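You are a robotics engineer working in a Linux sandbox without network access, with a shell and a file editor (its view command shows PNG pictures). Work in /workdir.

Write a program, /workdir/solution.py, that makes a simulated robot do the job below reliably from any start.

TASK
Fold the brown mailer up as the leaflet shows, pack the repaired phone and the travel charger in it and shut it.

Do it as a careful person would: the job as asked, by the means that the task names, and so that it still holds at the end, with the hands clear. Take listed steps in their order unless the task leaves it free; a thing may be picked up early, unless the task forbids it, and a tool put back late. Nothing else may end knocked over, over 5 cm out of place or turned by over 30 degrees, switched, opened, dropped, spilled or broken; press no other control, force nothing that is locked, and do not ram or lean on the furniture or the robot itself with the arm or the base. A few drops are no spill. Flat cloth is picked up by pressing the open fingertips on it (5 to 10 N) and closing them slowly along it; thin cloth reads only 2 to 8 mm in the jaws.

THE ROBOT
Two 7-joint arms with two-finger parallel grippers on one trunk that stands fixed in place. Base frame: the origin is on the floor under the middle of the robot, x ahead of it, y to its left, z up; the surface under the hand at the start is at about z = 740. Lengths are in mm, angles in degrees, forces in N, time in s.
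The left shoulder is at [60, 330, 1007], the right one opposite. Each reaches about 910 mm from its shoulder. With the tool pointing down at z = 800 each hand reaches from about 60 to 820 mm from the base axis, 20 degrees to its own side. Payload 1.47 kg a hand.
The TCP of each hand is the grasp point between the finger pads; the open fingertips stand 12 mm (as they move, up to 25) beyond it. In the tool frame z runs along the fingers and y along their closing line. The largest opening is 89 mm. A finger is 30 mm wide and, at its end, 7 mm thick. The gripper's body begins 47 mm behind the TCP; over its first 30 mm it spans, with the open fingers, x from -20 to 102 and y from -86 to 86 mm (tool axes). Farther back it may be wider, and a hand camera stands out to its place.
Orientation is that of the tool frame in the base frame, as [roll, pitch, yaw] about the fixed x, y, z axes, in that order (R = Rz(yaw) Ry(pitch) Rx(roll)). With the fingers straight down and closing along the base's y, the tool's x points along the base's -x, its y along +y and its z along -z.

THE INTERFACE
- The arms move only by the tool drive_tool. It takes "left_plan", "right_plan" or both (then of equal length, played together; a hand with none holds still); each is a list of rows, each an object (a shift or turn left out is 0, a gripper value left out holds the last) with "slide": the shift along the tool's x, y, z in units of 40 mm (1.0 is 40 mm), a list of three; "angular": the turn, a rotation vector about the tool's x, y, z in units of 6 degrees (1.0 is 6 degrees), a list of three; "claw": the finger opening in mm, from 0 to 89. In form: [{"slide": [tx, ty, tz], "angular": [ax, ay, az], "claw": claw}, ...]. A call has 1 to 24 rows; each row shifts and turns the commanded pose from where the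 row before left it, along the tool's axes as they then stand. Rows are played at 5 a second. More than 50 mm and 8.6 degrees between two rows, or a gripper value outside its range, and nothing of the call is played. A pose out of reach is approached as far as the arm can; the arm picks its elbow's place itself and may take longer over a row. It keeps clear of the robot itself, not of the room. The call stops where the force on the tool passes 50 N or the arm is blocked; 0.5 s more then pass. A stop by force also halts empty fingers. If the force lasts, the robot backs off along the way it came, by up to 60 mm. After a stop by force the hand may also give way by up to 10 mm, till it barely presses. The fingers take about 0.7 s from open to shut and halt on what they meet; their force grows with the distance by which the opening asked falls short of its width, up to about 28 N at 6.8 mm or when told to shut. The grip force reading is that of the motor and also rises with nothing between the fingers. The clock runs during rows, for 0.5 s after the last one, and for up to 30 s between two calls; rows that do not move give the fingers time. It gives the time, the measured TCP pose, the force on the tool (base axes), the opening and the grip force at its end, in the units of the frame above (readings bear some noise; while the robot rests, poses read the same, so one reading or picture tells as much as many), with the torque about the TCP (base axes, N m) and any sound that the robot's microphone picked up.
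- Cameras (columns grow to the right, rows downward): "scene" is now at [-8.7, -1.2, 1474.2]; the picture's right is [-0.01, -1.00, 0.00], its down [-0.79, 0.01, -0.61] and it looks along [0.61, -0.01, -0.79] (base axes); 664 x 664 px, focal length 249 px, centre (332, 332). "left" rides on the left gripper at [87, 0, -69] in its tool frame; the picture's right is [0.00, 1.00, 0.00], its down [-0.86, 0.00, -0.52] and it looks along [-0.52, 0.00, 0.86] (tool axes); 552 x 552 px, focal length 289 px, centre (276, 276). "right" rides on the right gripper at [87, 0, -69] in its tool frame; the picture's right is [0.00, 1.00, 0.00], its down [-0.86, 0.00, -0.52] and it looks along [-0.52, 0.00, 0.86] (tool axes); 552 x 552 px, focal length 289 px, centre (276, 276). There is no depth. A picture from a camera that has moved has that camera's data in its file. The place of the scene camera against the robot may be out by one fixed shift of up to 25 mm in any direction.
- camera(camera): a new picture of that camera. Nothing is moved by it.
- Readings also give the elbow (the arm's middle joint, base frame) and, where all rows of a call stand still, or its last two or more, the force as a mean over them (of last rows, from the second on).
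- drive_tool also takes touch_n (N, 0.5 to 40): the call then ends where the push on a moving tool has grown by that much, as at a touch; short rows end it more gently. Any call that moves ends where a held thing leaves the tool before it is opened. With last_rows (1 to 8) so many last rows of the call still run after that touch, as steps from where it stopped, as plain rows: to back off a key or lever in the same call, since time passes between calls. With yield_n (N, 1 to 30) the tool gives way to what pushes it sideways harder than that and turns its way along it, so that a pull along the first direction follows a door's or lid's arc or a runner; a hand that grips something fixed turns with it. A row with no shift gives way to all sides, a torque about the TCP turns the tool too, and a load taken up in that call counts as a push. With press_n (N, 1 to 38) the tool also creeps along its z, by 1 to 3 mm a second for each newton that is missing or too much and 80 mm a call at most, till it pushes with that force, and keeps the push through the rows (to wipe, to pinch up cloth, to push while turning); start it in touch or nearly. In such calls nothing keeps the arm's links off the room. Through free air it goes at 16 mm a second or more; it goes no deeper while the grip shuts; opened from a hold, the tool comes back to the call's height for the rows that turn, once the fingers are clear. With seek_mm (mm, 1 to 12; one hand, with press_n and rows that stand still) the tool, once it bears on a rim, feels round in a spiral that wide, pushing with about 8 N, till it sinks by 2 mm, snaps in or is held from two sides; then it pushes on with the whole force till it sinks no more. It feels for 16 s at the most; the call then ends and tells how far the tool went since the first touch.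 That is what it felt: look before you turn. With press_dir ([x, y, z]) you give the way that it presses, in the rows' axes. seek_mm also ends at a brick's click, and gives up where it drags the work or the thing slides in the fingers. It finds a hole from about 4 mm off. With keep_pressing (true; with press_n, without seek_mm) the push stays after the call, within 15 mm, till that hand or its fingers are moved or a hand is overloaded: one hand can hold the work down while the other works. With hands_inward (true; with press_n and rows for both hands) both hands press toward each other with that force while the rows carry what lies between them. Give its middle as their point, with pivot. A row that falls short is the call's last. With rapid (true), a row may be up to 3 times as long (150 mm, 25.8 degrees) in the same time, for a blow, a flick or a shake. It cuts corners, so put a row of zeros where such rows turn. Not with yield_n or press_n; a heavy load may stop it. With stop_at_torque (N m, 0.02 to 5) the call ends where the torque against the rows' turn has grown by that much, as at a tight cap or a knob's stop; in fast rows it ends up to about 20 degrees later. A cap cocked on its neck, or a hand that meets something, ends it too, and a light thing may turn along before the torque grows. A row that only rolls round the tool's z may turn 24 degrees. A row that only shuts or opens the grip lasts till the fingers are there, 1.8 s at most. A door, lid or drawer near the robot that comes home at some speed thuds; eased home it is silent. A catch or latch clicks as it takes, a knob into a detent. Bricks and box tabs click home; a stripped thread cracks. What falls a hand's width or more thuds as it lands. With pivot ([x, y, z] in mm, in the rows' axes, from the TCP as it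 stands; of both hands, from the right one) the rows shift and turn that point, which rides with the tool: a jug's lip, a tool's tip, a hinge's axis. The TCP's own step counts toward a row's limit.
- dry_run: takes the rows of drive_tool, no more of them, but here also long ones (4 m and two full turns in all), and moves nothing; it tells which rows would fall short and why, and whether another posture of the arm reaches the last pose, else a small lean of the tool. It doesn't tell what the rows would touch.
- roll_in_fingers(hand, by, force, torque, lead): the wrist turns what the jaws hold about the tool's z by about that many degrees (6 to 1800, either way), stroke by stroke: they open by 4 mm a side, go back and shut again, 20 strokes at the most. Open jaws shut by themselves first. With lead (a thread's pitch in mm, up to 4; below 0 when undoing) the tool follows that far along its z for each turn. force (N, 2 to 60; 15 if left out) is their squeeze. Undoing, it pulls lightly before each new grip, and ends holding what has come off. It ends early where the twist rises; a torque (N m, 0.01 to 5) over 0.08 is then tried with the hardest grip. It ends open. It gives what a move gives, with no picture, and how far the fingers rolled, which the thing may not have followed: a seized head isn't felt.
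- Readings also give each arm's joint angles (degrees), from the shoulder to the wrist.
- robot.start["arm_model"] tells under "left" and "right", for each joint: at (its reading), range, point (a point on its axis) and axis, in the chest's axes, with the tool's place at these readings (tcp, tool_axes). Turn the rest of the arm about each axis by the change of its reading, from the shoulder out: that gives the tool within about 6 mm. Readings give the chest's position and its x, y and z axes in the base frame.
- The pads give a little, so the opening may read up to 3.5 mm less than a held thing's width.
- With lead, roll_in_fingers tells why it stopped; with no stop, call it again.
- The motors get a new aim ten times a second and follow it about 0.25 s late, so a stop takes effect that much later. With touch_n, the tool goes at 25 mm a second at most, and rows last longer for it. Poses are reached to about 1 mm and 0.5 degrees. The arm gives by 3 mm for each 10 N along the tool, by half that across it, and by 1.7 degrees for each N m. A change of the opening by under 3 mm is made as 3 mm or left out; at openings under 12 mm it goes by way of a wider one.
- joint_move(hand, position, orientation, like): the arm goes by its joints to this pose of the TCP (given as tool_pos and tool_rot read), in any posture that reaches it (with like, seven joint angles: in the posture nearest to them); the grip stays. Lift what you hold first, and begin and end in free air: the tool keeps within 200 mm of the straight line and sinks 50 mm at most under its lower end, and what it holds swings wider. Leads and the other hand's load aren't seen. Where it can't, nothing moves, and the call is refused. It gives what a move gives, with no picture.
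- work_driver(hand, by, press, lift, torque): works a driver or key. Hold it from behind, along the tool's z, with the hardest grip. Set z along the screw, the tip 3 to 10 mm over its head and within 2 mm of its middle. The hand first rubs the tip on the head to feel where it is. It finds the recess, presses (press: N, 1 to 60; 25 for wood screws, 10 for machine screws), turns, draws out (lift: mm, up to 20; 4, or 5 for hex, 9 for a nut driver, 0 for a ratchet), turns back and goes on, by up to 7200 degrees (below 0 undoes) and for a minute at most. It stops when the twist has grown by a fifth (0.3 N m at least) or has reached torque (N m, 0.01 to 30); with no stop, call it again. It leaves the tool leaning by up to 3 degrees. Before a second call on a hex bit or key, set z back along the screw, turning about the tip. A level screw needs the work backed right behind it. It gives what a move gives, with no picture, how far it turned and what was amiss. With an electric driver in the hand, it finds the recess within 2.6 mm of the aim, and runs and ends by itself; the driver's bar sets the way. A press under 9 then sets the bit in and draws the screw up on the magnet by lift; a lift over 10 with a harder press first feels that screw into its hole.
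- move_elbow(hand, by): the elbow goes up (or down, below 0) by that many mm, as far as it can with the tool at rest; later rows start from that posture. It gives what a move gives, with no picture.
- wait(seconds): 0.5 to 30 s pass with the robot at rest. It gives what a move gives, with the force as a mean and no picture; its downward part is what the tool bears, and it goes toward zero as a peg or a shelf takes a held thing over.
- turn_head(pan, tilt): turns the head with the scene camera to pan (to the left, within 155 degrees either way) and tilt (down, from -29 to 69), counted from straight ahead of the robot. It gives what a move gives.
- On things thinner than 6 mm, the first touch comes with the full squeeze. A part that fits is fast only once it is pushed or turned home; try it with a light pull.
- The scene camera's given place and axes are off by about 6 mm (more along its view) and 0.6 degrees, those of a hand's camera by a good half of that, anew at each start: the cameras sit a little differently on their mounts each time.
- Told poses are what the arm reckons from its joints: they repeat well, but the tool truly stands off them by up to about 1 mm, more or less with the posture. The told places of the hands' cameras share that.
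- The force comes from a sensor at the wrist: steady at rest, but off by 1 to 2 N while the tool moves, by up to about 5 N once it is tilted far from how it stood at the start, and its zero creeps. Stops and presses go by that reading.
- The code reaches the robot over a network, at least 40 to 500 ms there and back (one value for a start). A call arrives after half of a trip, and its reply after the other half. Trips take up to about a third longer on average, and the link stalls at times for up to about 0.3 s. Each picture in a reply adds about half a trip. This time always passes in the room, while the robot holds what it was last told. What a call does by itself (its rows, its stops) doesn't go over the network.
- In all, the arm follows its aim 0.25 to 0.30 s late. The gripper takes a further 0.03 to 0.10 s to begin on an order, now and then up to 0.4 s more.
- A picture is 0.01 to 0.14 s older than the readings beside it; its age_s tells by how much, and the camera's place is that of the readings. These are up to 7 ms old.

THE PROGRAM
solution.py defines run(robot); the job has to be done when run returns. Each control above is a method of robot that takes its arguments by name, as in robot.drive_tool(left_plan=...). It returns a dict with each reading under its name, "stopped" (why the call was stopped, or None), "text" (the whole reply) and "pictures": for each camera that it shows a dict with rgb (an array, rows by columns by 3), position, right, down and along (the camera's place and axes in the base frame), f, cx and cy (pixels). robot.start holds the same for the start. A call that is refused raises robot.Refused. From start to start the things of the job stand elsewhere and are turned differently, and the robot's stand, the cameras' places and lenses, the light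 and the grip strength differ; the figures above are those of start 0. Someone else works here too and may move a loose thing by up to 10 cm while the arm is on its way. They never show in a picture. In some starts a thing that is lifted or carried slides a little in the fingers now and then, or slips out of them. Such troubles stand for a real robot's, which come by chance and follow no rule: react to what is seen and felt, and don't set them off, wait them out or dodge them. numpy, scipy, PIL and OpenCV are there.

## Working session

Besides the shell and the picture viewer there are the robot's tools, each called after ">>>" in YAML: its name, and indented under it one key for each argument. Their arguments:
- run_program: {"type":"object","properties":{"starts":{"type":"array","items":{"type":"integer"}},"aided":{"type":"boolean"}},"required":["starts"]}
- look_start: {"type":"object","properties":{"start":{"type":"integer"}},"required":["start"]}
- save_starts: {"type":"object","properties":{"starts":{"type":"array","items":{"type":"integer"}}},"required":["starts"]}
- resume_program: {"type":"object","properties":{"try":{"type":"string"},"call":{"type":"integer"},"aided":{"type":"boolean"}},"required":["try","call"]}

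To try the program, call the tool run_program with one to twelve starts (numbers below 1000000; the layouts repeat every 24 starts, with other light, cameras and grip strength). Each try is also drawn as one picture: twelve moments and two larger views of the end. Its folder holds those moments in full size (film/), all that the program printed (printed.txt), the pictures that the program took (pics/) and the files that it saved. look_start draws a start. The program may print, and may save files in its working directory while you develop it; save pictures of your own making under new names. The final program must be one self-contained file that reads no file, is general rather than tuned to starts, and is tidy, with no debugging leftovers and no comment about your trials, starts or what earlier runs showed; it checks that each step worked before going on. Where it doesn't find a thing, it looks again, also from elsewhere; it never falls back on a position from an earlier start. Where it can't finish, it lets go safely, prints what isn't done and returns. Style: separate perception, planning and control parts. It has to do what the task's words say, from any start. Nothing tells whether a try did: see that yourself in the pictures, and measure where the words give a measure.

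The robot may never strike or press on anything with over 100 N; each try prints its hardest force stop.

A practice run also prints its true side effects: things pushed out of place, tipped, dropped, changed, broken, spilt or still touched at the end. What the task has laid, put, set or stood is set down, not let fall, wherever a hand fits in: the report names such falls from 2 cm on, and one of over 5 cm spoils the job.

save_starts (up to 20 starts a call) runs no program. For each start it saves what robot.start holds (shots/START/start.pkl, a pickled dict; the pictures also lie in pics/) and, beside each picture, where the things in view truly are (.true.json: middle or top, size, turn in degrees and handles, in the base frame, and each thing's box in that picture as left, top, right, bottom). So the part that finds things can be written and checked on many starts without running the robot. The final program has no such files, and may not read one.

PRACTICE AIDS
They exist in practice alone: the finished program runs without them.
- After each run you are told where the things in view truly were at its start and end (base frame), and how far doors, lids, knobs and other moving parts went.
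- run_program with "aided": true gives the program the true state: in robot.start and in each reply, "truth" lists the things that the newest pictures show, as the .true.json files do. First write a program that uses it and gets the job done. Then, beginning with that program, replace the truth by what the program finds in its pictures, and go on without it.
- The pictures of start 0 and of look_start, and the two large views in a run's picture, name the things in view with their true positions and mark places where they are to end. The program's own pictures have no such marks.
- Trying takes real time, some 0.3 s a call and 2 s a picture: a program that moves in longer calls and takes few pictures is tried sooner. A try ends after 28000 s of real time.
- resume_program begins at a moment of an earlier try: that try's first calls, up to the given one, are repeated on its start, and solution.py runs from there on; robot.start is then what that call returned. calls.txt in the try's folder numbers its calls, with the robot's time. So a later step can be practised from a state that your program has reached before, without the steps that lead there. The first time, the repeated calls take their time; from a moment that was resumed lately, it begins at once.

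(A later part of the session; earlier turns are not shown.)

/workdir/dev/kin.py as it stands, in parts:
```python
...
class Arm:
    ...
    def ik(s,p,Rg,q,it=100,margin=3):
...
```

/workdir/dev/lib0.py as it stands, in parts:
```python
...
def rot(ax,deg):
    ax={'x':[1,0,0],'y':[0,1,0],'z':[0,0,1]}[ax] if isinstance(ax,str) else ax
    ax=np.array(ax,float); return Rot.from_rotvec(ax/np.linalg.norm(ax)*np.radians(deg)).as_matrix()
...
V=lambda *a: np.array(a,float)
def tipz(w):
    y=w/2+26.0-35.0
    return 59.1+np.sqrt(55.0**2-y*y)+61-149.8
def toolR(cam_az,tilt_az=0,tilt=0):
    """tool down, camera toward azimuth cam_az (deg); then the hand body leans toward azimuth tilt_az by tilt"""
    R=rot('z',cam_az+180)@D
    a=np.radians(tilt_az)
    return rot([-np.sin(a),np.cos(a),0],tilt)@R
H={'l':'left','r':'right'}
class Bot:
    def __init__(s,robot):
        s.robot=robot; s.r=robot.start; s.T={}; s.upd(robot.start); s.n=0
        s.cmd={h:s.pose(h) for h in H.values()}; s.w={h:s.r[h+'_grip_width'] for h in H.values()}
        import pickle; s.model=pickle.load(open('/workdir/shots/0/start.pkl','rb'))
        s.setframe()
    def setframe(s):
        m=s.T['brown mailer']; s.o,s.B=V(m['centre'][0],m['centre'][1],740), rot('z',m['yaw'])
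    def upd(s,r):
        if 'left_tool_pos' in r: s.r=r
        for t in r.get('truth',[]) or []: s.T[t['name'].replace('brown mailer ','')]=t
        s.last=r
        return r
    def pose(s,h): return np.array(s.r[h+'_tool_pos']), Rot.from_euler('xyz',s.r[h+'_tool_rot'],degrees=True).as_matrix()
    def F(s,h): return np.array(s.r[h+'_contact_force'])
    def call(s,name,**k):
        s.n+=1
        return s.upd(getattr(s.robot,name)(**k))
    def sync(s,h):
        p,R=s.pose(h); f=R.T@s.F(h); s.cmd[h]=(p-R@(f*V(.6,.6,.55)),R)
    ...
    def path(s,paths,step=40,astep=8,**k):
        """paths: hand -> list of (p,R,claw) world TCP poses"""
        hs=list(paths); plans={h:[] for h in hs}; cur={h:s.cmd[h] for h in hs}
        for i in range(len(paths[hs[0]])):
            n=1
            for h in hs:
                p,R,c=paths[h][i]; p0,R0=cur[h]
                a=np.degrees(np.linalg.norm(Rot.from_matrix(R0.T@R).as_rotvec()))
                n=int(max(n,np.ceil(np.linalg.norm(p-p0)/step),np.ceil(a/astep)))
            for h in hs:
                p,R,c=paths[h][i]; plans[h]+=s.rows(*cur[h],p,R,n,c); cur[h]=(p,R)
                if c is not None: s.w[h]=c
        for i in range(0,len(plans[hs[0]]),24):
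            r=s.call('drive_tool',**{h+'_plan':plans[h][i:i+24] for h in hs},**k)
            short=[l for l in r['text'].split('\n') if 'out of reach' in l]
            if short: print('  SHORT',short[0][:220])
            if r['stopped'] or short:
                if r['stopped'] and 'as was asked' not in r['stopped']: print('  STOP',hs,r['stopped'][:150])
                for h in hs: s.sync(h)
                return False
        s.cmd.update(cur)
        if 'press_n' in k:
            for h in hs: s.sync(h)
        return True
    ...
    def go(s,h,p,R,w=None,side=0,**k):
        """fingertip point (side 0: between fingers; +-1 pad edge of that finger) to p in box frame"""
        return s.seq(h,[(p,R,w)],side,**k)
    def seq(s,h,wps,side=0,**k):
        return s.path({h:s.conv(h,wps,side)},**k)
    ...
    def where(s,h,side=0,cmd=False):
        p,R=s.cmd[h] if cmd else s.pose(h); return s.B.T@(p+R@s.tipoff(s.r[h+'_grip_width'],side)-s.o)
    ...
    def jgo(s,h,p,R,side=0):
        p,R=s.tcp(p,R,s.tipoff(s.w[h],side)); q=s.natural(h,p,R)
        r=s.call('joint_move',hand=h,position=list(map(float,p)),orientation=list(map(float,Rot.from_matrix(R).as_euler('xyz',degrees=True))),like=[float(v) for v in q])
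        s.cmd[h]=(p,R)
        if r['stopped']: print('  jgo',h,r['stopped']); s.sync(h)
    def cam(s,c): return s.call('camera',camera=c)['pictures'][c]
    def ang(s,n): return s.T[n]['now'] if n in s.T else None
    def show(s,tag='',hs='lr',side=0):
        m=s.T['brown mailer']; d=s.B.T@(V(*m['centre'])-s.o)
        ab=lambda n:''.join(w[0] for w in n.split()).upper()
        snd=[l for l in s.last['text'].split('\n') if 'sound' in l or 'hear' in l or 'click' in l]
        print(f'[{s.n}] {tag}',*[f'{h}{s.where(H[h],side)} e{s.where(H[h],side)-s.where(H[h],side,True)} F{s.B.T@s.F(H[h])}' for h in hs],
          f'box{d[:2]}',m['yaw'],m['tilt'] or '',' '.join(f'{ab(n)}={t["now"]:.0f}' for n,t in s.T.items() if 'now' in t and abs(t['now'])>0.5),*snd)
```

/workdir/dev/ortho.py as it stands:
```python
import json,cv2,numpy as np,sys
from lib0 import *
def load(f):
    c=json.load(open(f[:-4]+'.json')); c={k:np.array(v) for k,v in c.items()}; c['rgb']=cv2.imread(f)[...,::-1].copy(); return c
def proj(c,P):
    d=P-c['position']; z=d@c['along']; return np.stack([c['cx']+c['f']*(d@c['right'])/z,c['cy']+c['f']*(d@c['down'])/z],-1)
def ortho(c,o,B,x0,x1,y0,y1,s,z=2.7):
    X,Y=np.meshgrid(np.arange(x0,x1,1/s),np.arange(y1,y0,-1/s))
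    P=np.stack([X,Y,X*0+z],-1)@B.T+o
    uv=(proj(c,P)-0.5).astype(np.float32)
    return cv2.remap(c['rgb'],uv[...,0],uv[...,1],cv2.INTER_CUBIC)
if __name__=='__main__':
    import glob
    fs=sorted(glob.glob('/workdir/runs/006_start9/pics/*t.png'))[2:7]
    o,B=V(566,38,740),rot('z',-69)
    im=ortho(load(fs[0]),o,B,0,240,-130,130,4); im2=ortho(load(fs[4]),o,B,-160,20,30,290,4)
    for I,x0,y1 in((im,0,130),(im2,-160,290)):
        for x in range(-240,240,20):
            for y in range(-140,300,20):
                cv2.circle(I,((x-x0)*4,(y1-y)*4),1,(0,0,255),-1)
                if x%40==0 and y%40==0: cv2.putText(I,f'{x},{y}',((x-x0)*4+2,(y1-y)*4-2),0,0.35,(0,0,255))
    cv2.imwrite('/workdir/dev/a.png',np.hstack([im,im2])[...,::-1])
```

>>> resume_program:
  try: "020_start9"
  call: 72
  aided: true

```text
start 9: the program ran to its end; ended at 560 s after 30 calls; force stops 1, the hardest at 50 N; side effects: mailer is still touched; picture: runs/021_start9/film.png
truly, at the start (base frame, mm): brown mailer middle [566.0, 38.0, 741.0], turned -69.0 degrees; repaired phone middle [728.0, -282.0, 748.0], turned 112.0 degrees; brown mailer inside top [569.0, 40.0, 743.0], turned -69.0 degrees; travel charger middle [763.0, -177.0, 750.0], turned -32.0 degrees; brown mailer left front ear middle [443.0, 120.0, 741.0], turned to -0.0 degrees (shut 90.0, open 0.0); brown mailer left wall top middle [508.0, 191.0, 741.0], turned to 0.0 degrees (shut 90.0, open 0.0); brown mailer left inner wall middle [496.0, 222.0, 741.0], turned to 0.0 degrees (shut 90.0, open 0.0); brown mailer left outer wall middle [520.0, 159.0, 741.0], turned to -0.0 degrees (shut 90.0, open 0.0); brown mailer front wall middle [485.0, 8.0, 741.0], turned to 0.0 degrees (shut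 90.0, open 0.0); brown mailer left back ear middle [603.0, 181.0, 741.0], turned to 0.0 degrees (shut 90.0, open 0.0); brown mailer right front ear middle [528.0, -104.0, 741.0], turned to -0.0 degrees (shut 90.0, open 0.0); brown mailer back wall middle [647.0, 69.0, 741.0], turned to -0.0 degrees (shut 90.0, open 0.0); brown mailer left lid wing middle [688.0, 202.0, 741.0], turned to 0.0 degrees (shut 90.0, open 0.0); brown mailer right inner wall middle [635.0, -145.0, 741.0], turned to 0.0 degrees (shut 90.0, open 0.0); brown mailer right wall top middle [624.0, -114.0, 741.0], turned to 0.0 degrees (shut 90.0, open 0.0); brown mailer lid middle [727.0, 100.0, 741.0], turned to -0.0 degrees (shut 90.0, open 0.0)
truly, at the end (base frame, mm): brown mailer middle [575.0, 68.0, 741.0], turned -67.0 degrees; repaired phone middle [728.0, -282.0, 748.0], turned 112.0 degrees; brown mailer inside top [579.0, 69.0, 743.0], turned -67.0 degrees; travel charger middle [763.0, -177.0, 750.0], turned -32.0 degrees; brown mailer right outer wall middle [625.0, -46.0, 757.0], turned to 31.3 degrees (shut 90.0, open 0.0); brown mailer left outer wall middle [524.0, 186.0, 742.0], turned to 0.0 degrees (shut 90.0, open 0.0); brown mailer right wall top middle [636.0, -72.0, 776.0], turned to 16.2 degrees (shut 90.0, open 0.0); brown mailer left front ear middle [449.0, 144.0, 742.0], turned to 0.1 degrees (shut 90.0, open 0.0); brown mailer right inner wall middle [643.0, -87.0, 805.0], turned to 14.6 degrees (shut 90.0, open 0.0); brown mailer right front ear middle [544.0, -76.0, 742.0], turned to 0.1 degrees (shut 90.0, open 0.0); brown mailer left wall top middle [510.0, 217.0, 742.0], turned to -0.0 degrees (shut 90.0, open 0.0); brown mailer front wall middle [496.0,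 33.0, 742.0], turned to 0.0 degrees (shut 90.0, open 0.0); brown mailer back wall middle [655.0, 103.0, 741.0], turned to -0.0 degrees (shut 90.0, open 0.0); brown mailer right back ear middle [702.0, -8.0, 742.0], turned to 0.1 degrees (shut 90.0, open 0.0); brown mailer left inner wall middle [497.0, 248.0, 742.0], turned to -0.0 degrees (shut 90.0, open 0.0); brown mailer left lid wing middle [690.0, 237.0, 742.0], turned to 0.1 degrees (shut 90.0, open 0.0)
truly, parts that move: brown mailer left front ear turns from 90 (shut) to 0 (open) degrees: -0 at the start, -0 to 0.1 on the way, 0.1 at the end; brown mailer left wall top turns from 90 (shut) to 0 (open) degrees: 0 at the start, 0 to 0 on the way, -0 at the end; brown mailer left inner wall turns from 90 (shut) to 0 (open) degrees: 0 at the start, 0 to 0 on the way, -0 at the end; brown mailer left outer wall turns from 90 (shut) to 0 (open) degrees: -0 at the start, -0 to 0.1 on the way, 0 at the end; brown mailer front wall turns from 90 (shut) to 0 (open) degrees: 0 at the start, 0 to 0 on the way, 0 at the end; brown mailer left back ear turns from 90 (shut) to 0 (open) degrees: 0 at the start, 0 to 0.1 on the way, 0.1 at the end; brown mailer right front ear turns from 90 (shut) to 0 (open) degrees: -0 at the start, -0 to 0.1 on the way, 0.1 at the end; brown mailer back wall turns from 90 (shut) to 0 (open) degrees: -0 at the start, -0 to -0 on the way, -0 at the end
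max 142.1 20.7 18.4 [ -4.1 -12.1  14.5]
   hold 0 back 84.5 20.7 18.4
  STOP ['right'] stopped in row 16 (left hand): the force on the tool passed its limit at 50 N (the readings are from after the stop); the commanded pose is now the me
max 140.2 20.6 18.4 [-1.  -2.3  4.3]
   hold 30 back 84.5 20.6 18.4
max 141.8 20.6 18.3 [-1.5 -8.  12.4]
   hold 60 back 84.9 20.6 18.3
max 142.9 20.5 18.3 [ -8.2 -14.2  32.4]
   hold 0 back 85.2 20.5 18.3
max 142.6 20.5 18.2 [ -5.5 -11.2  29.2]
   hold 30 back 85.5 20.5 18.2
max 142.5 20.5 18.2 [ -7.5 -11.8  27.5]
   hold 60 back 85.5 20.4 18.2
60s later 85.5 20.4 18.2
67.8 38.1 37.1
min 39.8 18.9 16.9 [-0.7  0.7 -0.2]
   back 56.4 20.5 18.2
min 35.8 16.3 14.7 [-0.7  0.6  0.3]
   back 57.4 16.9 15.2
min 22.4 16.1 14.5 [-0.8  0.6  0. ]
   back 46.2 16.2 14.6
min 8.3 16.2 14.6 [-0.7  1.   0.1]
   back 31.3 16.2 14.6
```

```bash
cd /workdir/dev; cat > o1.py <<'E'
from ortho import *
import sys
ims=[]
for s in map(int,sys.argv[1:]):
    c=load(f'/workdir/shots/{s}/pics/000_scene.png')
    im=ortho(c,V(0,0,740),rot('z',-90),-900,600,150,1100,0.35,0).copy()
    for x in range(200,1100,100):
        for y in range(-600,900,100):
            cv2.circle(im,(int((900-y)*.35),int((1100-x)*.35)),2 if y==0 or x==300 else 1,(0,0,255),-1)
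    cv2.putText(im,str(s),(5,20),0,0.6,(255,255,0),2); ims.append(im)
cv2.imwrite('a.png',np.vstack([np.hstack(ims[i:i+3]) for i in range(0,len(ims),3)])[...,::-1])
E
python3 o1.py 0 1 2 3 4 5 6 7 8 9 10 11
```

```text
(no output)
```

View /workdir/dev/a.png

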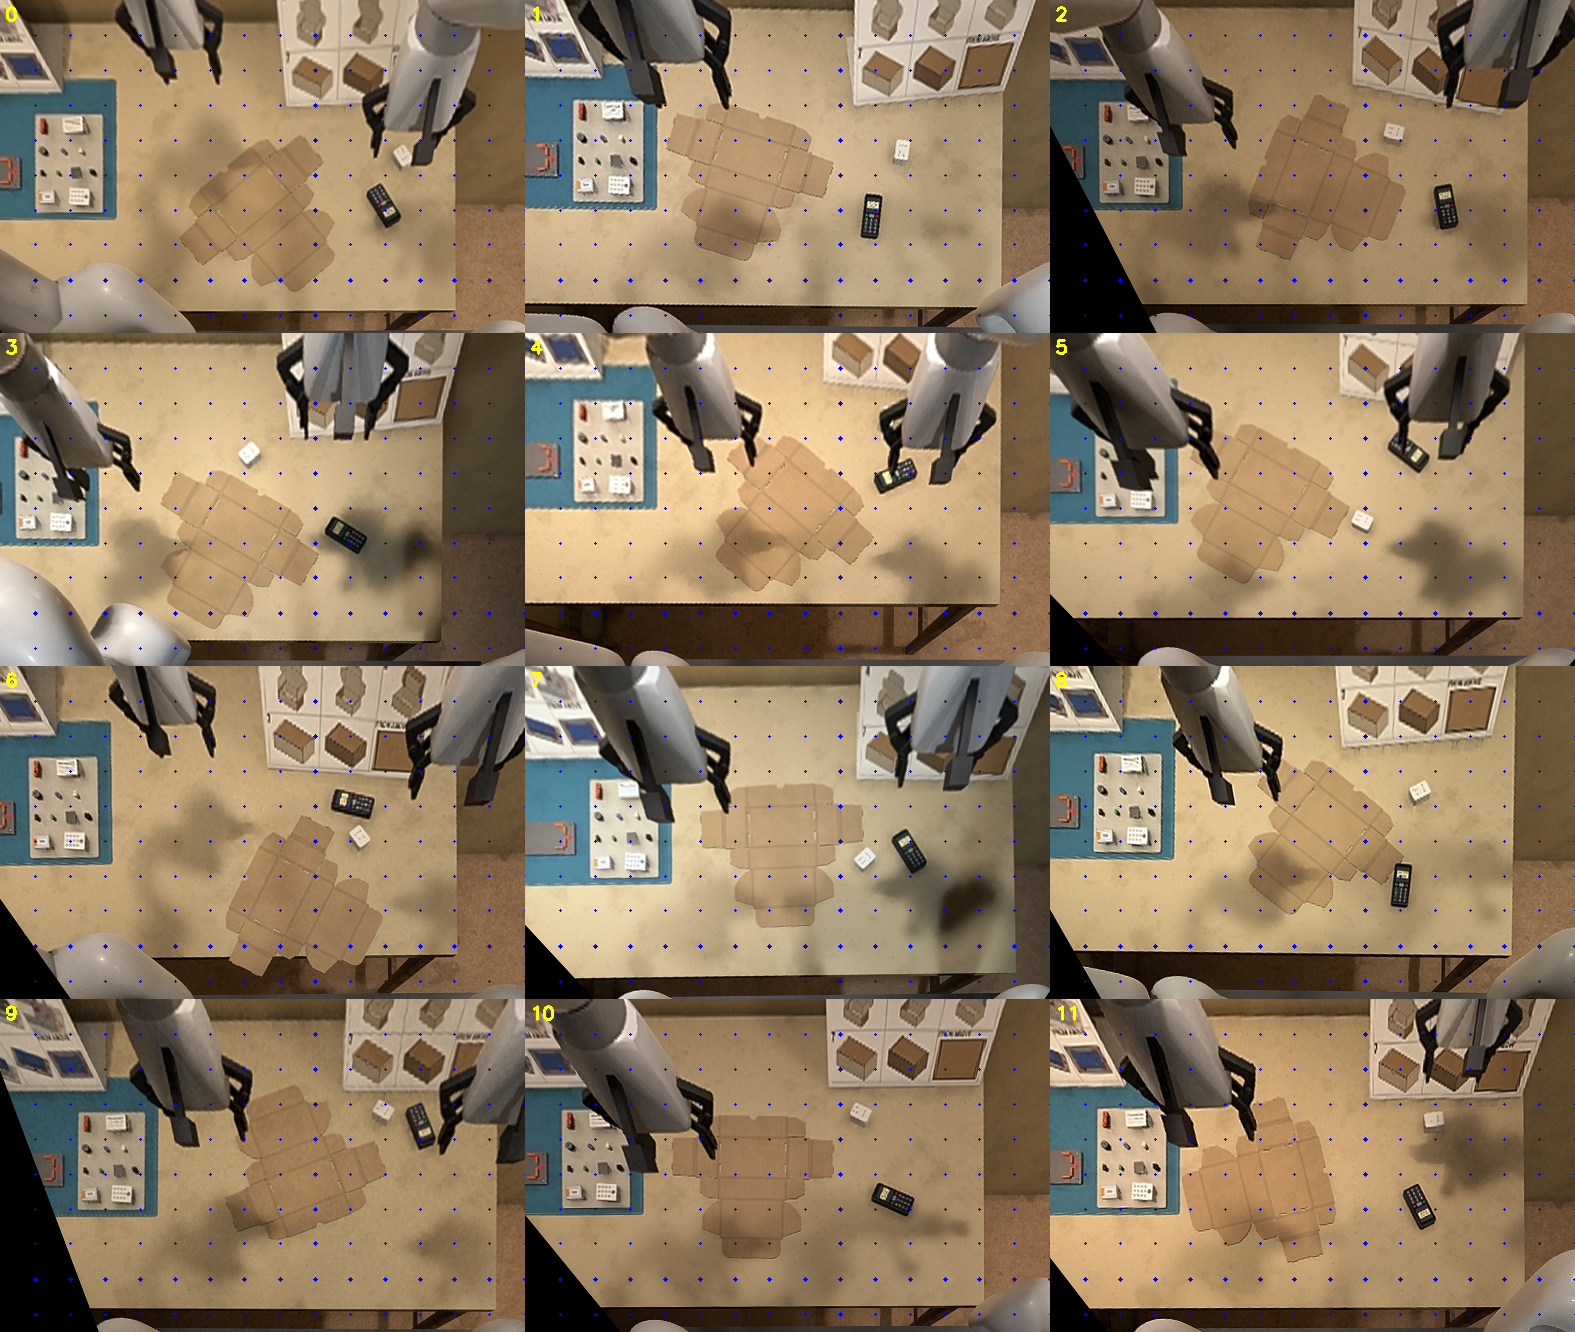

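```bash
cd /workdir; cat >> dev/lib0.py <<'E'
    def hold(s,h,p,R,w,n,above=30):
        p=V(*p)
        s.go(h,p+V(0,0,above),R,w); s.go(h,p+V(0,0,7),R)
        s.go(h,p+V(0,0,-6),R,touch_n=2,step=4)
        s.call('drive_tool',**{h+'_plan':[{}]*5},press_n=n,keep_pressing=True,press_dir=[float(v) for v in (s.B@R).T@V(0,0,-1)]); s.sync(h)
    def lift(s,h,dz=40):
        s.sync(h); p,R=s.cmd[h]
        for i in range(3):
            if s.path({h:[(p+V(0,0,dz),R,None)]}): break
    def drag(s,h,o2,yaw2,at=(0,20,0),az=180,n=12):
        R=toolR(az); p=V(*at)
        s.jgo(h,p+V(0,0,120),R); s.go(h,p+V(0,0,10),R,80); s.go(h,p+V(0,0,-6),R,touch_n=2,step=4)
        p[2]=s.where(h)[2]-n*.55; s.go(h,p,R)
        s.o,s.B=V(*o2,740),rot('z',yaw2); s.go(h,p,R,step=15,astep=4); s.lift(h,60); s.show('dragged',''); s.cam('scene'); s.setframe()
    def resume(s):
        s.cam('scene'); s.setframe()
        for h in H.values(): s.sync(h)
E
cat > solution.py <<'E'
import sys; sys.path.insert(0,'/workdir/dev')
from lib0 import *
def run(robot):
    b=Bot(robot); X=28
    b.drag('left',(440,0),-90,az=-90)
    RL=toolR(90,90,25)
    b.jgo('left',(X-10,0,100),RL); b.hold('left',(X-10,-5,0),RL,70,36); b.setframe(); b.show('hold')
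    b.jgo('right',(X,-150,100),toolR(0,-90,5))
    for kind,w,lean,pre,n in (('pad',40,5,12,3),('pad',40,5,20,3),('pad',80,2.5,20,3),('pad',40,5,26,3),('side',0,0,20,3),('side',0,20,20,3),('side',0,-10,20,3)):
        b.setframe()
        if kind=='pad': R=toolR(0,-90,lean); sd=1 if R[1,1]<0 else -1; off=V(0,0,0)
        else:
            if b.w['right']>5: b.go('right',(X,-150,60),toolR(-90,-90,lean),0)
            R=toolR(-90,-90,lean); sd=0; off=V(0,-15,0)
        b.go('right',V(X,-124,30)+off,R,w,sd); b.go('right',V(X,-124,9)+off,R,None,sd)
        b.go('right',V(X,-123,-5)+off,R,None,sd,touch_n=2,step=2)
        z=b.where('right',sd)[2]-1.2
        y=-117+pre*.62
        b.go('right',V(X,-122,z)+off,R,None,sd); b.go('right',V(X,y,z)+off,R,None,sd,step=5); b.show(f'{kind} {w} {lean} {pre}','r',sd)
        r=-56.5-y
        def arc(a): t=np.radians(a); return V(X,-56.5-r*np.cos(t),z+r*np.sin(t))+off
        b.seq('right',[(arc(a),R) for a in np.linspace(0,45,n+1)[1:]],sd); b.show('   up','r',sd)
        b.go('right',arc(45)+V(0,-40,10),R,None,sd); b.show('   off','')
        if b.ang('front wall')>8: break
E
```

```text
(no output)
```

>>> run_program:
  starts: [9]
  aided: true

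```text
start 9: the program ran to its end; ended at 85 s after 63 calls; force stops 0; side effects: mailer is still touched; picture: runs/022_start9/film.png
truly, at the start (base frame, mm): brown mailer middle [566.0, 38.0, 741.0], turned -69.0 degrees; repaired phone middle [728.0, -282.0, 748.0], turned 112.0 degrees; brown mailer inside top [569.0, 40.0, 743.0], turned -69.0 degrees; travel charger middle [763.0, -177.0, 750.0], turned -32.0 degrees; brown mailer left front ear middle [443.0, 120.0, 741.0], turned to -0.0 degrees (shut 90.0, open 0.0); brown mailer left wall top middle [508.0, 191.0, 741.0], turned to 0.0 degrees (shut 90.0, open 0.0); brown mailer left inner wall middle [496.0, 222.0, 741.0], turned to 0.0 degrees (shut 90.0, open 0.0); brown mailer left outer wall middle [520.0, 159.0, 741.0], turned to -0.0 degrees (shut 90.0, open 0.0); brown mailer front wall middle [485.0, 8.0, 741.0], turned to 0.0 degrees (shut 90.0, open 0.0); brown mailer left back ear middle [603.0, 181.0, 741.0], turned to 0.0 degrees (shut 90.0, open 0.0); brown mailer right front ear middle [528.0, -104.0, 741.0], turned to -0.0 degrees (shut 90.0, open 0.0); brown mailer back wall middle [647.0, 69.0, 741.0], turned to -0.0 degrees (shut 90.0, open 0.0); brown mailer left lid wing middle [688.0, 202.0, 741.0], turned to 0.0 degrees (shut 90.0, open 0.0); brown mailer right inner wall middle [635.0, -145.0, 741.0], turned to 0.0 degrees (shut 90.0, open 0.0); brown mailer right wall top middle [624.0, -114.0, 741.0], turned to 0.0 degrees (shut 90.0, open 0.0); brown mailer lid middle [727.0, 100.0, 741.0], turned to -0.0 degrees (shut 90.0, open 0.0)
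truly, at the end (base frame, mm): brown mailer middle [546.0, 27.0, 741.0], turned -72.0 degrees; repaired phone middle [728.0, -282.0, 748.0], turned 112.0 degrees; brown mailer inside top [550.0, 28.0, 743.0], turned -72.0 degrees; travel charger middle [763.0, -177.0, 750.0], turned -32.0 degrees; brown mailer front wall middle [464.0, 0.0, 742.0], turned to 1.0 degrees (shut 90.0, open 0.0); brown mailer right front ear middle [503.0, -114.0, 742.0], turned to 0.0 degrees (shut 90.0, open 0.0); brown mailer right outer wall middle [587.0, -95.0, 742.0], turned to 0.0 degrees (shut 90.0, open 0.0); brown mailer back wall middle [629.0, 55.0, 742.0], turned to 0.0 degrees (shut 90.0, open 0.0); brown mailer left front ear middle [427.0, 114.0, 742.0], turned to 0.1 degrees (shut 90.0, open 0.0); brown mailer left outer wall middle [506.0, 150.0, 742.0], turned to 0.0 degrees (shut 90.0, open 0.0); brown mailer right wall top middle [598.0, -127.0, 742.0], turned to -0.0 degrees (shut 90.0, open 0.0); brown mailer right back ear middle [665.0, -60.0, 742.0], turned to 0.1 degrees (shut 90.0, open 0.0); brown mailer left wall top middle [495.0, 182.0, 742.0], turned to 0.0 degrees (shut 90.0, open 0.0); brown mailer right inner wall middle [608.0, -159.0, 742.0], turned to 0.0 degrees (shut 90.0, open 0.0); brown mailer left back ear middle [590.0, 168.0, 742.0], turned to 0.1 degrees (shut 90.0, open 0.0); brown mailer lid middle [710.0, 81.0, 742.0], turned to -0.0 degrees (shut 90.0, open 0.0)
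truly, parts that move: brown mailer left front ear turns from 90 (shut) to 0 (open) degrees: -0 at the start, -0 to 0.1 on the way, 0.1 at the end; brown mailer left wall top turns from 90 (shut) to 0 (open) degrees: 0 at the start, 0 to 0 on the way, 0 at the end; brown mailer left inner wall turns from 90 (shut) to 0 (open) degrees: 0 at the start, 0 to 0 on the way, 0 at the end; brown mailer left outer wall turns from 90 (shut) to 0 (open) degrees: -0 at the start, -0 to 0.3 on the way, 0 at the end; brown mailer front wall turns from 90 (shut) to 0 (open) degrees: 0 at the start, 0 to 1 on the way, 1 at the end; brown mailer left back ear turns from 90 (shut) to 0 (open) degrees: 0 at the start, 0 to 0.1 on the way, 0.1 at the end; brown mailer right front ear turns from 90 (shut) to 0 (open) degrees: -0 at the start, -0 to 0.1 on the way, 0 at the end; brown mailer back wall turns from 90 (shut) to 0 (open) degrees: -0 at the start, -0 to -0 on the way, 0 at the end
  STOP ['left'] stopped in row 8 (left hand): the held thing left the tool; the commanded pose is now the measured one
[6] dragged box[-14.  59.] -74.0  
[12] hold l[20.  -5.6  7.9] e[-4.6 -7.1 20.3] F[ -7.7 -10.8  36. ] r[ 225.8 -183.4  309.9] e[-0.3 -1.   0.4] F[-0.2 -0.2 -0.1] box[0. 0.] -74.0  
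[18] pad 40 5 12 r[  28.4 -116.3    0.2] e[ 0.4 -5.2  0.3] F[  1.4 -10.2   8.1] box[0. 0.] -74.0  
[19]    up r[ 28.6 -94.   36.5] e[ 0.6  0.3 -0.7] F[-0.1 -0.8 -0.2] box[1.1 3.8] -74.0  FW=1
[20]    off box[1.1 3.8] -74.0  FW=1
[25] pad 40 5 20 r[  27.4 -113.1    0.3] e[-0.6 -6.8  0.5] F[  0.8 -13.6   9.2] box[2.1 3.6] -74.0  
[26]    up r[ 28.8 -92.3  29.9] e[ 0.8 -2.6 -3.6] F[-0.4 -2.8 -4.6] box[3.2 7.4] -74.0  
[27]    off box[3.2 7.4] -74.0  
[32] pad 80 2.5 20 r[  24.  -112.4   21.7] e[-4.  -8.2  5.3] F[ -1.1 -23.9  15.9] box[-5.9 12.1] -74.0  
[33]    up r[  25.4 -102.3   44.9] e[ -2.6 -14.   -4.4] F[ -1.4 -24.4   0.6] box[-5.9 12.1] -73.0  
[34]    off box[-2.7  4.9] -74.0  
[39] pad 40 5 26 r[  27.6 -107.3    0.5] e[-0.4 -5.2  1.2] F[  1.  -10.4   7.7] box[-0.4  9.5] -74.0  
[40]    up r[ 30.  -97.3  19.2] e[  2.  -11.  -11.2] F[ -0.3  -7.5 -13.8] box[ 0.1 11.4] -73.0  FW=1
[41]    off box[ 0.1 11.4] -73.0  FW=1
[47] side 0 0 20 r[  27.3 -123.5    0. ] e[-0.7 -3.9  1.1] F[-0.3 -9.7  7.2] box[-1.5  8.8] -72.0  
[48]    up r[  27.4 -104.6   33.2] e[-0.6  0.9  0.3] F[-0.  -0.1 -0.1] box[-0.9 10.7] -72.0  
[49]    off box[-0.9 10.7] -72.0  
[54] side 0 20 20 r[  29.5 -120.4    5.1] e[ 1.5 -0.8  1.3] F[-0.3 -2.9  4.3] box[0. 0.] -72.0  
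[55]    up r[  28.4 -105.9   38. ] e[ 0.4 -0.3  0.2] F[-0.3  0.1  0. ] box[0. 0.] -72.0  
[56]    off box[0. 0.] -72.0  
[61] side 0 -10 20 r[  27.8 -123.     2.7] e[-0.2 -3.4  1.4] F[ 0.5 -8.9  6.4] box[-1.   9.8] -72.0  
  SHORT right hand out of reach, approached as far as the arm can: row 3 (row 3: the arm would meet the other arm; short by 4.0 mm and 0.0 degrees)
[62]    up r[  28.1 -107.3   32.6] e[-0.1  0.  -0.2] F[-0.1  0.  -0.3] box[-1.   9.8] -72.0  FW=1
[63]    off box[-1.   9.8] -72.0  FW=1
```

```bash
cd /workdir; cat > dev/lib1.py <<'E'
import numpy as np, time, json
from scipy.spatial.transform import Rotation as Rot
from kin import Arm
from lib0 import rot,D,V,tipz,toolR
np.set_printoptions(precision=1,suppress=True,linewidth=200)
H={'l':'left','r':'right'}
def ang_between(A,B): return np.degrees(np.linalg.norm(Rot.from_matrix(A.T@B).as_rotvec()))
class Bot:
    def __init__(s,robot,resume=False):
        s.robot=robot; s.r=robot.start; s.T={}; s.upd(robot.start); s.n=0
        if 'left_tool_pos' not in s.r or resume: s.call('wait',seconds=.5); s.cam('scene')
        s.w={h:s.r[h+'_grip_width'] for h in H.values()}
        s.zero={h:np.zeros(3) for h in H.values()}; s.cmd={}
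        for h in H.values(): s.sync(h)
        import pickle; s.model=pickle.load(open('/workdir/shots/0/start.pkl','rb'))
        s.setframe()
    def setframe(s):
        m=s.T['brown mailer']; s.o,s.B=V(m['centre'][0],m['centre'][1],740), rot('z',m['yaw'])
    def upd(s,r):
        if 'left_tool_pos' in r: s.r=r
        for t in r.get('truth',[]) or []: s.T[t['name'].replace('brown mailer ','')]=t
        s.last=r
        for l in r['text'].split('\n'):
            if any(k in l for k in('sound','click','thud','microphone')): print('   SOUND',l[:150])
        return r
    def pose(s,h): return np.array(s.r[h+'_tool_pos']), Rot.from_euler('xyz',s.r[h+'_tool_rot'],degrees=True).as_matrix()
    def Fw(s,h): return np.array(s.r[h+'_contact_force'])-s.zero[h]
    def F(s,h): return s.B.T@s.Fw(h)
    def tare(s,h): s.zero[h]=np.array(s.r[h+'_contact_force'])
    def call(s,name,**k):
        s.n+=1
        return s.upd(getattr(s.robot,name)(**k))
    def sync(s,h,load=True):
        p,R=s.pose(h); f=s.Fw(h); s.cmd[h]=(p-(f*.55 if load and np.linalg.norm(f)>2.5 else 0),R)
    def rows(s,p0,R0,p,R,n,w0=None,w=None):
        rv=Rot.from_matrix(R0.T@R).as_rotvec(); rows=[];Rc=R0
        for i in range(n):
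            rows.append({'slide':[float(v) for v in Rc.T@(p-p0)/n/40],'angular':[float(v) for v in np.degrees(rv)/n/6]})
            if w is not None and w!=w0: rows[-1]['claw']=float(w)
            Rc=Rc@Rot.from_rotvec(rv/n).as_matrix()
        return rows
    def tcp(s,p,R,off=(0,0,0)):
        R=s.B@R; return s.o+s.B@np.array(p,float)-R@np.array(off,float),R
    def path(s,paths,step=40,astep=8,**k):
        """paths: hand -> list of (p,R,claw) world TCP poses"""
        hs=list(paths); pts={h:[] for h in hs}; cur={h:s.cmd[h] for h in hs}
        for i in range(len(paths[hs[0]])):
            n=1
            for h in hs:
                p,R,c=paths[h][i]; p0,R0=cur[h]
                n=int(max(n,np.ceil(np.linalg.norm(p-p0)/step),np.ceil(ang_between(R0,R)/astep)))
            for h in hs:
                p,R,c=paths[h][i]; p0,R0=cur[h]; rv=Rot.from_matrix(R0.T@R).as_rotvec()
                pts[h]+=[(p0+(p-p0)*t,R0@Rot.from_rotvec(rv*t).as_matrix(),c) for t in np.arange(1,n+1)/n]; cur[h]=(p,R)
        i=0; N=len(pts[hs[0]]); retries=0
        while i<N:
            plans={}; m=min(24,N-i)
            for h in hs:
                c=s.cmd[h]; rows=[]
                for p,R,w in pts[h][i:i+m]:
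                    d=p-c[0]; L=np.linalg.norm(d); p=c[0]+d*min(1,49/max(L,1e-9))
                    rv=Rot.from_matrix(c[1].T@R).as_rotvec(); rv*=min(1,np.radians(8.5)/max(np.linalg.norm(rv),1e-9)); R=c[1]@Rot.from_rotvec(rv).as_matrix()
                    rows+=s.rows(*c,p,R,1,s.w[h],w); c=(p,R)
                    if w is not None: s.w[h]=w
                plans[h]=rows; s.cmd[h]=c
            r=s.call('drive_tool',**{h+'_plan':plans[h] for h in hs},**k)
            short=[l for l in r['text'].split('\n') if 'out of reach' in l]
            if short: print('  SHORT',short[0][:220])
            st=r['stopped']
            if st and 'left the tool' in st and retries<20:
                print('  (left tool)',st[:40]); retries+=1
                for h in hs: s.sync(h,False)
                i+=max(0,int(st.split('row ')[1].split()[0])-1); continue
            if st or short:
                if st and 'as was asked' not in st: print('  STOP',hs,st[:150])
                for h in hs: s.sync(h,not(st and 'now the measured' in st))
                return False
            i+=m
        if 'press_n' in k:
            for h in hs: s.sync(h)
        return True
    def tipoff(s,w,side=0): return V(0,side*w/2,tipz(w))
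    def go(s,h,p,R,w=None,side=0,**k): return s.seq(h,[(p,R,w)],side,**k)
    def seq(s,h,wps,side=0,**k): return s.path({h:s.conv(h,wps,side)},**k)
    def conv(s,h,wps,side=0):
        out=[]; w=s.w[h]
        for a in wps:
            c=a[2] if len(a)>2 else None
            if c is not None: w=c
            out.append((*s.tcp(a[0],a[1],s.tipoff(w,side)),c))
        return out
    def shift(s,h,d,w=None,**k):
        p,R=s.cmd[h]; return s.path({h:[(p+s.B@V(*d),R,w)]},**k)
    def claw(s,h,w): return s.shift(h,(0,0,0),w)
    def where(s,h,side=0,cmd=False):
        p,R=s.cmd[h] if cmd else s.pose(h); return s.B.T@(p+R@s.tipoff(s.r[h+'_grip_width'],side)-s.o)
    def natural(s,h,p,R):
        arm=Arm(s.model,h); sg=-1 if h=='left' else 1
        sh=arm.pt[0]; w=p-R[:,2]*200; az=np.arctan2(*(w-sh)[1::-1]); best=None
        for q7 in (-2,0,2):
          for q5 in (0,-1,1):
            q,ok=arm.ik(p,R,np.array([sg*az,0.3,0,1.8,q5,1.0,q7]))
            if ok:
                c=abs(q[2])+0.3*abs(q[6])+0.3*abs(q[4])
                if best is None or c<best[0]: best=(c,q)
        return None if best is None else np.degrees(best[1])
    def jgo(s,h,p,R,side=0):
        p,R=s.tcp(p,R,s.tipoff(s.w[h],side)); q=s.natural(h,p,R)
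        r=s.call('joint_move',hand=h,position=list(map(float,p)),orientation=list(map(float,Rot.from_matrix(R).as_euler('xyz',degrees=True))),like=[float(v) for v in q])
        s.cmd[h]=(p,R)
        if r['stopped']: print('  jgo',h,r['stopped']); s.sync(h)
        s.tare(h)
    def cam(s,c): return s.call('camera',camera=c)['pictures'][c]
    def ang(s,n): return s.T[n]['now'] if n in s.T else None
    def show(s,tag='',hs='lr',side=0,only=None):
        m=s.T['brown mailer']; d=s.B.T@(V(*m['centre'])-s.o); dy=(m['yaw']-np.degrees(np.arctan2(s.B[1,0],s.B[0,0]))+180)%360-180
        ab=lambda n:''.join(w[0] for w in n.split()).upper()
        A=getattr(s,'shown',{}); now={ab(n):round(t['now']) for n,t in s.T.items() if 'now' in t}
        ch=' '.join(f'{k}={v}' for k,v in now.items() if A.get(k,0)!=v); s.shown=now
        print(f'[{s.n}] {tag}',*[f'{h}{s.where(H[h],side)} F{s.F(H[h])}' for h in hs],
          (f'box{d[:2]} {dy:.0f}' if np.abs(d[:2]).max()>.9 or abs(dy)>.9 else ''),(f"tilt{m['tilt']}" if m['tilt'] else ''),ch)
    def push(s,h,F,n=3,tol=2):
        """make the tool push with F (box frame)"""
        for i in range(n):
            e=V(*F)+s.F(h)
            if np.abs(e).max()<tol: break
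            s.shift(h,e*.5,step=6)
    def hold(s,h,p,R,w,F,above=30):
        p=V(*p)
        s.seq(h,[(p+V(0,0,above),R,w),(p+V(0,0,12),R)]); s.sync(h,False); s.tare(h)
        s.go(h,p+V(0,0,-6),R,touch_n=2,step=4); s.push(h,F,4)
    def lift(s,h,dz=40):
        s.push(h,(0,0,-3),1); s.shift(h,(0,0,dz)); s.sync(h,False)
    def drag(s,h,o2,yaw2,at=(0,20,0),az=180,n=12):
        R=toolR(az); p=V(*at)
        s.jgo(h,p+V(0,0,120),R); s.hold(h,p,R,80,(0,0,-n)); p=s.where(h,cmd=True)
        s.o,s.B=V(*o2,740),rot('z',yaw2); s.go(h,p,R,step=15,astep=4); s.show('dragged',h[0]);s.lift(h,60); s.show('up',''); s.cam('scene'); s.setframe()
E
cat > solution.py <<'E'
import sys; sys.path.insert(0,'/workdir/dev')
from lib1 import *
def run(robot):
    b=Bot(robot); X=28
    b.drag('left',(440,0),-90,az=-90)
    RL=toolR(90,90,30)
    b.jgo('left',(X-10,0,100),RL); b.hold('left',(X-5,0,0),RL,70,(0,-7,-34)); b.setframe(); b.show('hold','l')
    b.jgo('right',(X,-150,100),toolR(0,-90,5))
    for kind,w,lean,pre,n in (('pad',30,7,12,3),('pad',30,7,18,3),('pad',30,7,24,3),('side',0,0,18,3),('side',0,20,18,3),('side',0,-6,18,3)):
        b.setframe()
        if kind=='pad': R=toolR(0,-90,lean); sd=1 if R[1,1]<0 else -1; off=V(0,0,0)
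        else:
            if b.w['right']>5: b.go('right',(X,-150,60),toolR(-90,-90,lean),0)
            R=toolR(-90,-90,lean); sd=0; off=V(0,-15,0)
        b.go('right',V(X,-124,30)+off,R,w,sd); b.go('right',V(X,-124,12)+off,R,None,sd); b.tare('right')
        b.go('right',V(X,-123,-5)+off,R,None,sd,touch_n=2,step=2)
        b.shift('right',(0,9,-.5),step=5)
        b.push('right',(0,pre,-2),4,1.5); b.show(f'{kind} {w} {lean} {pre}','rl',sd)
        p=b.where('right',sd,True); r=60-pre*.55
        def arc(a): t=np.radians(a); return p+V(0,r-r*np.cos(t),r*np.sin(t))
        b.seq('right',[(arc(a),R) for a in np.linspace(0,20,n+1)[1:]],sd); b.show('   up','r',sd)
        if b.ang('front wall')>5:
            b.seq('right',[(arc(a),R) for a in np.linspace(20,45,n+1)[1:]],sd); b.show('   up2','r',sd)
        b.shift('right',(0,-40,10)); b.show('   off','')
        if b.ang('front wall')>8: break
E
```

```text
(no output)
```

>>> run_program:
  starts: [9]
  aided: true

```text
start 9: the program ran to its end; ended at 97 s after 81 calls; force stops 0; side effects: mailer front is still touched; picture: runs/023_start9/film.png
truly, at the start (base frame, mm): brown mailer middle [566.0, 38.0, 741.0], turned -69.0 degrees; repaired phone middle [728.0, -282.0, 748.0], turned 112.0 degrees; brown mailer inside top [569.0, 40.0, 743.0], turned -69.0 degrees; travel charger middle [763.0, -177.0, 750.0], turned -32.0 degrees; brown mailer left front ear middle [443.0, 120.0, 741.0], turned to -0.0 degrees (shut 90.0, open 0.0); brown mailer left wall top middle [508.0, 191.0, 741.0], turned to 0.0 degrees (shut 90.0, open 0.0); brown mailer left inner wall middle [496.0, 222.0, 741.0], turned to 0.0 degrees (shut 90.0, open 0.0); brown mailer left outer wall middle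 [520.0, 159.0, 741.0], turned to -0.0 degrees (shut 90.0, open 0.0); brown mailer front wall middle [485.0, 8.0, 741.0], turned to 0.0 degrees (shut 90.0, open 0.0); brown mailer left back ear middle [603.0, 181.0, 741.0], turned to 0.0 degrees (shut 90.0, open 0.0); brown mailer right front ear middle [528.0, -104.0, 741.0], turned to -0.0 degrees (shut 90.0, open 0.0); brown mailer back wall middle [647.0, 69.0, 741.0], turned to -0.0 degrees (shut 90.0, open 0.0); brown mailer left lid wing middle [688.0, 202.0, 741.0], turned to 0.0 degrees (shut 90.0, open 0.0); brown mailer right inner wall middle [635.0, -145.0, 741.0], turned to 0.0 degrees (shut 90.0, open 0.0); brown mailer right wall top middle [624.0, -114.0, 741.0], turned to 0.0 degrees (shut 90.0, open 0.0); brown mailer lid middle [727.0, 100.0, 741.0], turned to -0.0 degrees (shut 90.0, open 0.0)
truly, at the end (base frame, mm): brown mailer middle [567.0, 46.0, 742.0], turned -71.0 degrees; repaired phone middle [728.0, -282.0, 748.0], turned 112.0 degrees; brown mailer inside top [571.0, 48.0, 743.0], turned -71.0 degrees; travel charger middle [763.0, -177.0, 750.0], turned -32.0 degrees; brown mailer front wall middle [485.0, 18.0, 741.0], turned to 0.0 degrees (shut 90.0, open 0.0); brown mailer right front ear middle [525.0, -95.0, 742.0], turned to 0.0 degrees (shut 90.0, open 0.0); brown mailer right outer wall middle [609.0, -76.0, 742.0], turned to 0.0 degrees (shut 90.0, open 0.0); brown mailer left front ear middle [448.0, 132.0, 742.0], turned to 0.1 degrees (shut 90.0, open 0.0); brown mailer right wall top middle [620.0, -108.0, 742.0], turned to -0.0 degrees (shut 90.0, open 0.0); brown mailer back wall middle [650.0, 74.0, 742.0], turned to -0.0 degrees (shut 90.0, open 0.0); brown mailer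 left outer wall middle [526.0, 168.0, 742.0], turned to 0.0 degrees (shut 90.0, open 0.0); brown mailer right inner wall middle [631.0, -139.0, 742.0], turned to 0.0 degrees (shut 90.0, open 0.0); brown mailer right back ear middle [687.0, -40.0, 742.0], turned to 0.0 degrees (shut 90.0, open 0.0); brown mailer left wall top middle [515.0, 200.0, 742.0], turned to 0.0 degrees (shut 90.0, open 0.0); brown mailer left back ear middle [610.0, 187.0, 742.0], turned to 0.1 degrees (shut 90.0, open 0.0); brown mailer left inner wall middle [504.0, 232.0, 742.0], turned to 0.0 degrees (shut 90.0, open 0.0)
truly, parts that move: brown mailer left front ear turns from 90 (shut) to 0 (open) degrees: -0 at the start, -0 to 0.1 on the way, 0.1 at the end; brown mailer left wall top turns from 90 (shut) to 0 (open) degrees: 0 at the start, 0 to 0 on the way, 0 at the end; brown mailer left inner wall turns from 90 (shut) to 0 (open) degrees: 0 at the start, 0 to 0 on the way, 0 at the end; brown mailer left outer wall turns from 90 (shut) to 0 (open) degrees: -0 at the start, -0 to -0 on the way, 0 at the end; brown mailer front wall turns from 90 (shut) to 0 (open) degrees: 0 at the start, 0 to 1 on the way, 0 at the end; brown mailer left back ear turns from 90 (shut) to 0 (open) degrees: 0 at the start, 0 to 0.1 on the way, 0.1 at the end; brown mailer right front ear turns from 90 (shut) to 0 (open) degrees: -0 at the start, -0 to -0 on the way, 0 at the end; brown mailer back wall turns from 90 (shut) to 0 (open) degrees: -0 at the start, -0 to -0 on the way, -0 at the end
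 hand): the held t
[10] up box[-9. 35.] 12  
[18] hold l[22.  -0.2  8.3] F[-1.5  4.2 32.2]   
[27] pad 30 7 12 r[  28.4 -103.9    0.7] F[ 0.5 -6.7  3.5] l[57.8  1.9  9.9] F[-0.2  2.6  5.6] box[-0.4 12.4] 1  
[28]    up r[ 28.8 -96.7  18.4] F[ 0.   0.1 -0.4] box[-0.2 13.3] 1  
[29]    off box[-0.2 13.3] 1  
[37] pad 30 7 18 r[ 28.8 -87.6   0.7] F[ 0.5 -3.9  1.8] l[ 57.1 -12.6  10.7] F[0.1 1.7 3.2] box[-4.9 27.8] 4  
[38]    up r[ 28.5 -83.5  18.4] F[ 0.1 -0.1 -0.3] box[-4.6 28.8] 4  FW=1
[39]    off box[-4.6 28.8] 4  
[47] pad 30 7 24 r[ 25.3 -85.7   0.7] F[ -0.5 -18.    5.6] l[ 55.6 -35.5  12.5] F[ 1.1 14.9 -1.8] box[-4.2 30.6] 1  FW=0
[48]    up r[ 27.  -84.1   8.5] F[ -1.3 -16.   -7.7] box[-4.  31.5] 1  
[49]    off box[-4.  31.5] 1  
[58] side 0 0 18 r[  25.5 -117.4    0.3] F[ -0.7 -14.    1.3] l[ 23.6 -67.8  12.7] F[ 0.9 13.2 -0.2] box[-0.4 14.9] 0  
[59]    up r[  26.6 -117.8   12.1] F[ -0.6 -13.8  -8.5] box[-0.4 14.9] 0  
[60]    off box[-0.7 13.9] 0  
[68] side 0 20 18 r[  27.1 -100.2    6.2] F[-0.9 -7.6  2.3] l[ 26.2 -86.2  11.3] F[0.5 6.1 0. ] box[-1.6  7.9] 1  
[69]    up r[ 28.7 -94.7  23.8] F[ 1.8 -3.4  2.2] box[-0.7  7.6] 1  
[70]    off box[-0.7  7.6] 1  
  SHORT right hand out of reach, approached as far as the arm can: row 1 (row 1: the arm would meet the other arm; short by 9.0 mm and 0.0 degrees)
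  SHORT right hand out of reach, approached as far as the arm can: row 1 (row 1: the arm would meet the other arm; short by 5.0 mm and 0.0 degrees)
  SHORT right hand out of reach, approached as far as the arm can: row 1 (row 1: the arm would meet the other arm; short by 5.0 mm and 0.0 degrees)
  SHORT right hand out of reach, approached as far as the arm can: row 1 (row 1: the arm would meet the other arm; short by 5.0 mm and 0.0 degrees)
  SHORT right hand out of reach, approached as far as the arm can: row 1 (row 1: the arm would meet the other arm; short by 5.0 mm and 0.0 degrees)
  SHORT right hand out of reach, approached as far as the arm can: row 1 (row 1: the arm would meet the other arm; short by 5.0 mm and 0.0 degrees)
[78] side 0 -6 18 r[  25.5 -136.1   31.5] F[-0.1 -0.2  0.1] l[ 22.  -89.4   9.9] F[ 2.9 15.4 -1.3] box[-1.5  4.8] 0  
  SHORT right hand out of reach, approached as far as the arm can: row 1 (row 1: the arm would meet the other arm; short by 6.0 mm and 5.0 degrees)
[79]    up r[  25.5 -136.1   31.5] F[ 0.1 -0.1  0. ] box[-1.5  4.8] 0  
  (left tool) stopped in row 2 (left hand): the held t
[81]    off box[-0.9  3.5] 0
```

```bash
cd /workdir; head -12 runs/023_start9/printed.txt | cut -c1-200; head -30 runs/023_start9/calls.txt | tr '\n' ';'; ls runs/023_start9
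```

```text
[7] dragged l[-2.8 21.1  1.6] F[-0.6  2.5  4.9] box[-9. 36.] 12  
  (left tool) stopped in row 2 (left hand): the held t
[10] up box[-9. 35.] 12  
[18] hold l[22.  -0.2  8.3] F[-1.5  4.2 32.2]   
[27] pad 30 7 12 r[  28.4 -103.9    0.7] F[ 0.5 -6.7  3.5] l[57.8  1.9  9.9] F[-0.2  2.6  5.6] box[-0.4 12.4] 1  
[28]    up r[ 28.8 -96.7  18.4] F[ 0.   0.1 -0.4] box[-0.2 13.3] 1  
[29]    off box[-0.2 13.3] 1  
[37] pad 30 7 18 r[ 28.8 -87.6   0.7] F[ 0.5 -3.9  1.8] l[ 57.1 -12.6  10.7] F[0.1 1.7 3.2] box[-4.9 27.8] 4  
[38]    up r[ 28.5 -83.5  18.4] F[ 0.1 -0.1 -0.3] box[-4.6 28.8] 4  FW=1
[39]    off box[-4.6 28.8] 4  
[47] pad 30 7 24 r[ 25.3 -85.7   0.7] F[ -0.5 -18.    5.6] l[ 55.6 -35.5  12.5] F[ 1.1 14.9 -1.8] box[-4.2 30.6] 1  FW=0
[48]    up r[ 27.  -84.1   8.5] F[ -1.3 -16.   -7.7] box[-4.  31.5] 1  
1 1.7 s joint_move;2 3.1 s drive_tool;3 4.5 s drive_tool;4 5.3 s drive_tool;5 6.1 s drive_tool;6 6.9 s drive_tool;7 9.3 s drive_tool;8 10.0 s drive_tool;9 11.0 s drive_tool;10 11.8 s drive_tool;11 11.8 s camera;12 16.0 s joint_move;13 17.2 s drive_tool;14 18.2 s drive_tool;15 20.0 s drive_tool;16 21.0 s drive_tool;17 21.8 s drive_tool;18 22.6 s drive_tool;19 28.6 s joint_move;20 29.6 s drive_tool;21 30.4 s drive_tool;22 32.6 s drive_tool;23 33.6 s drive_tool;24 34.4 s drive_tool;25 35.1 s drive_tool;26 35.9 s drive_tool;27 36.7 s drive_tool;28 37.9 s drive_tool;29 38.8 s drive_tool;30 39.6 s drive_tool;calls.txt
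film
film.png
pics
printed.txt
solution.py
```

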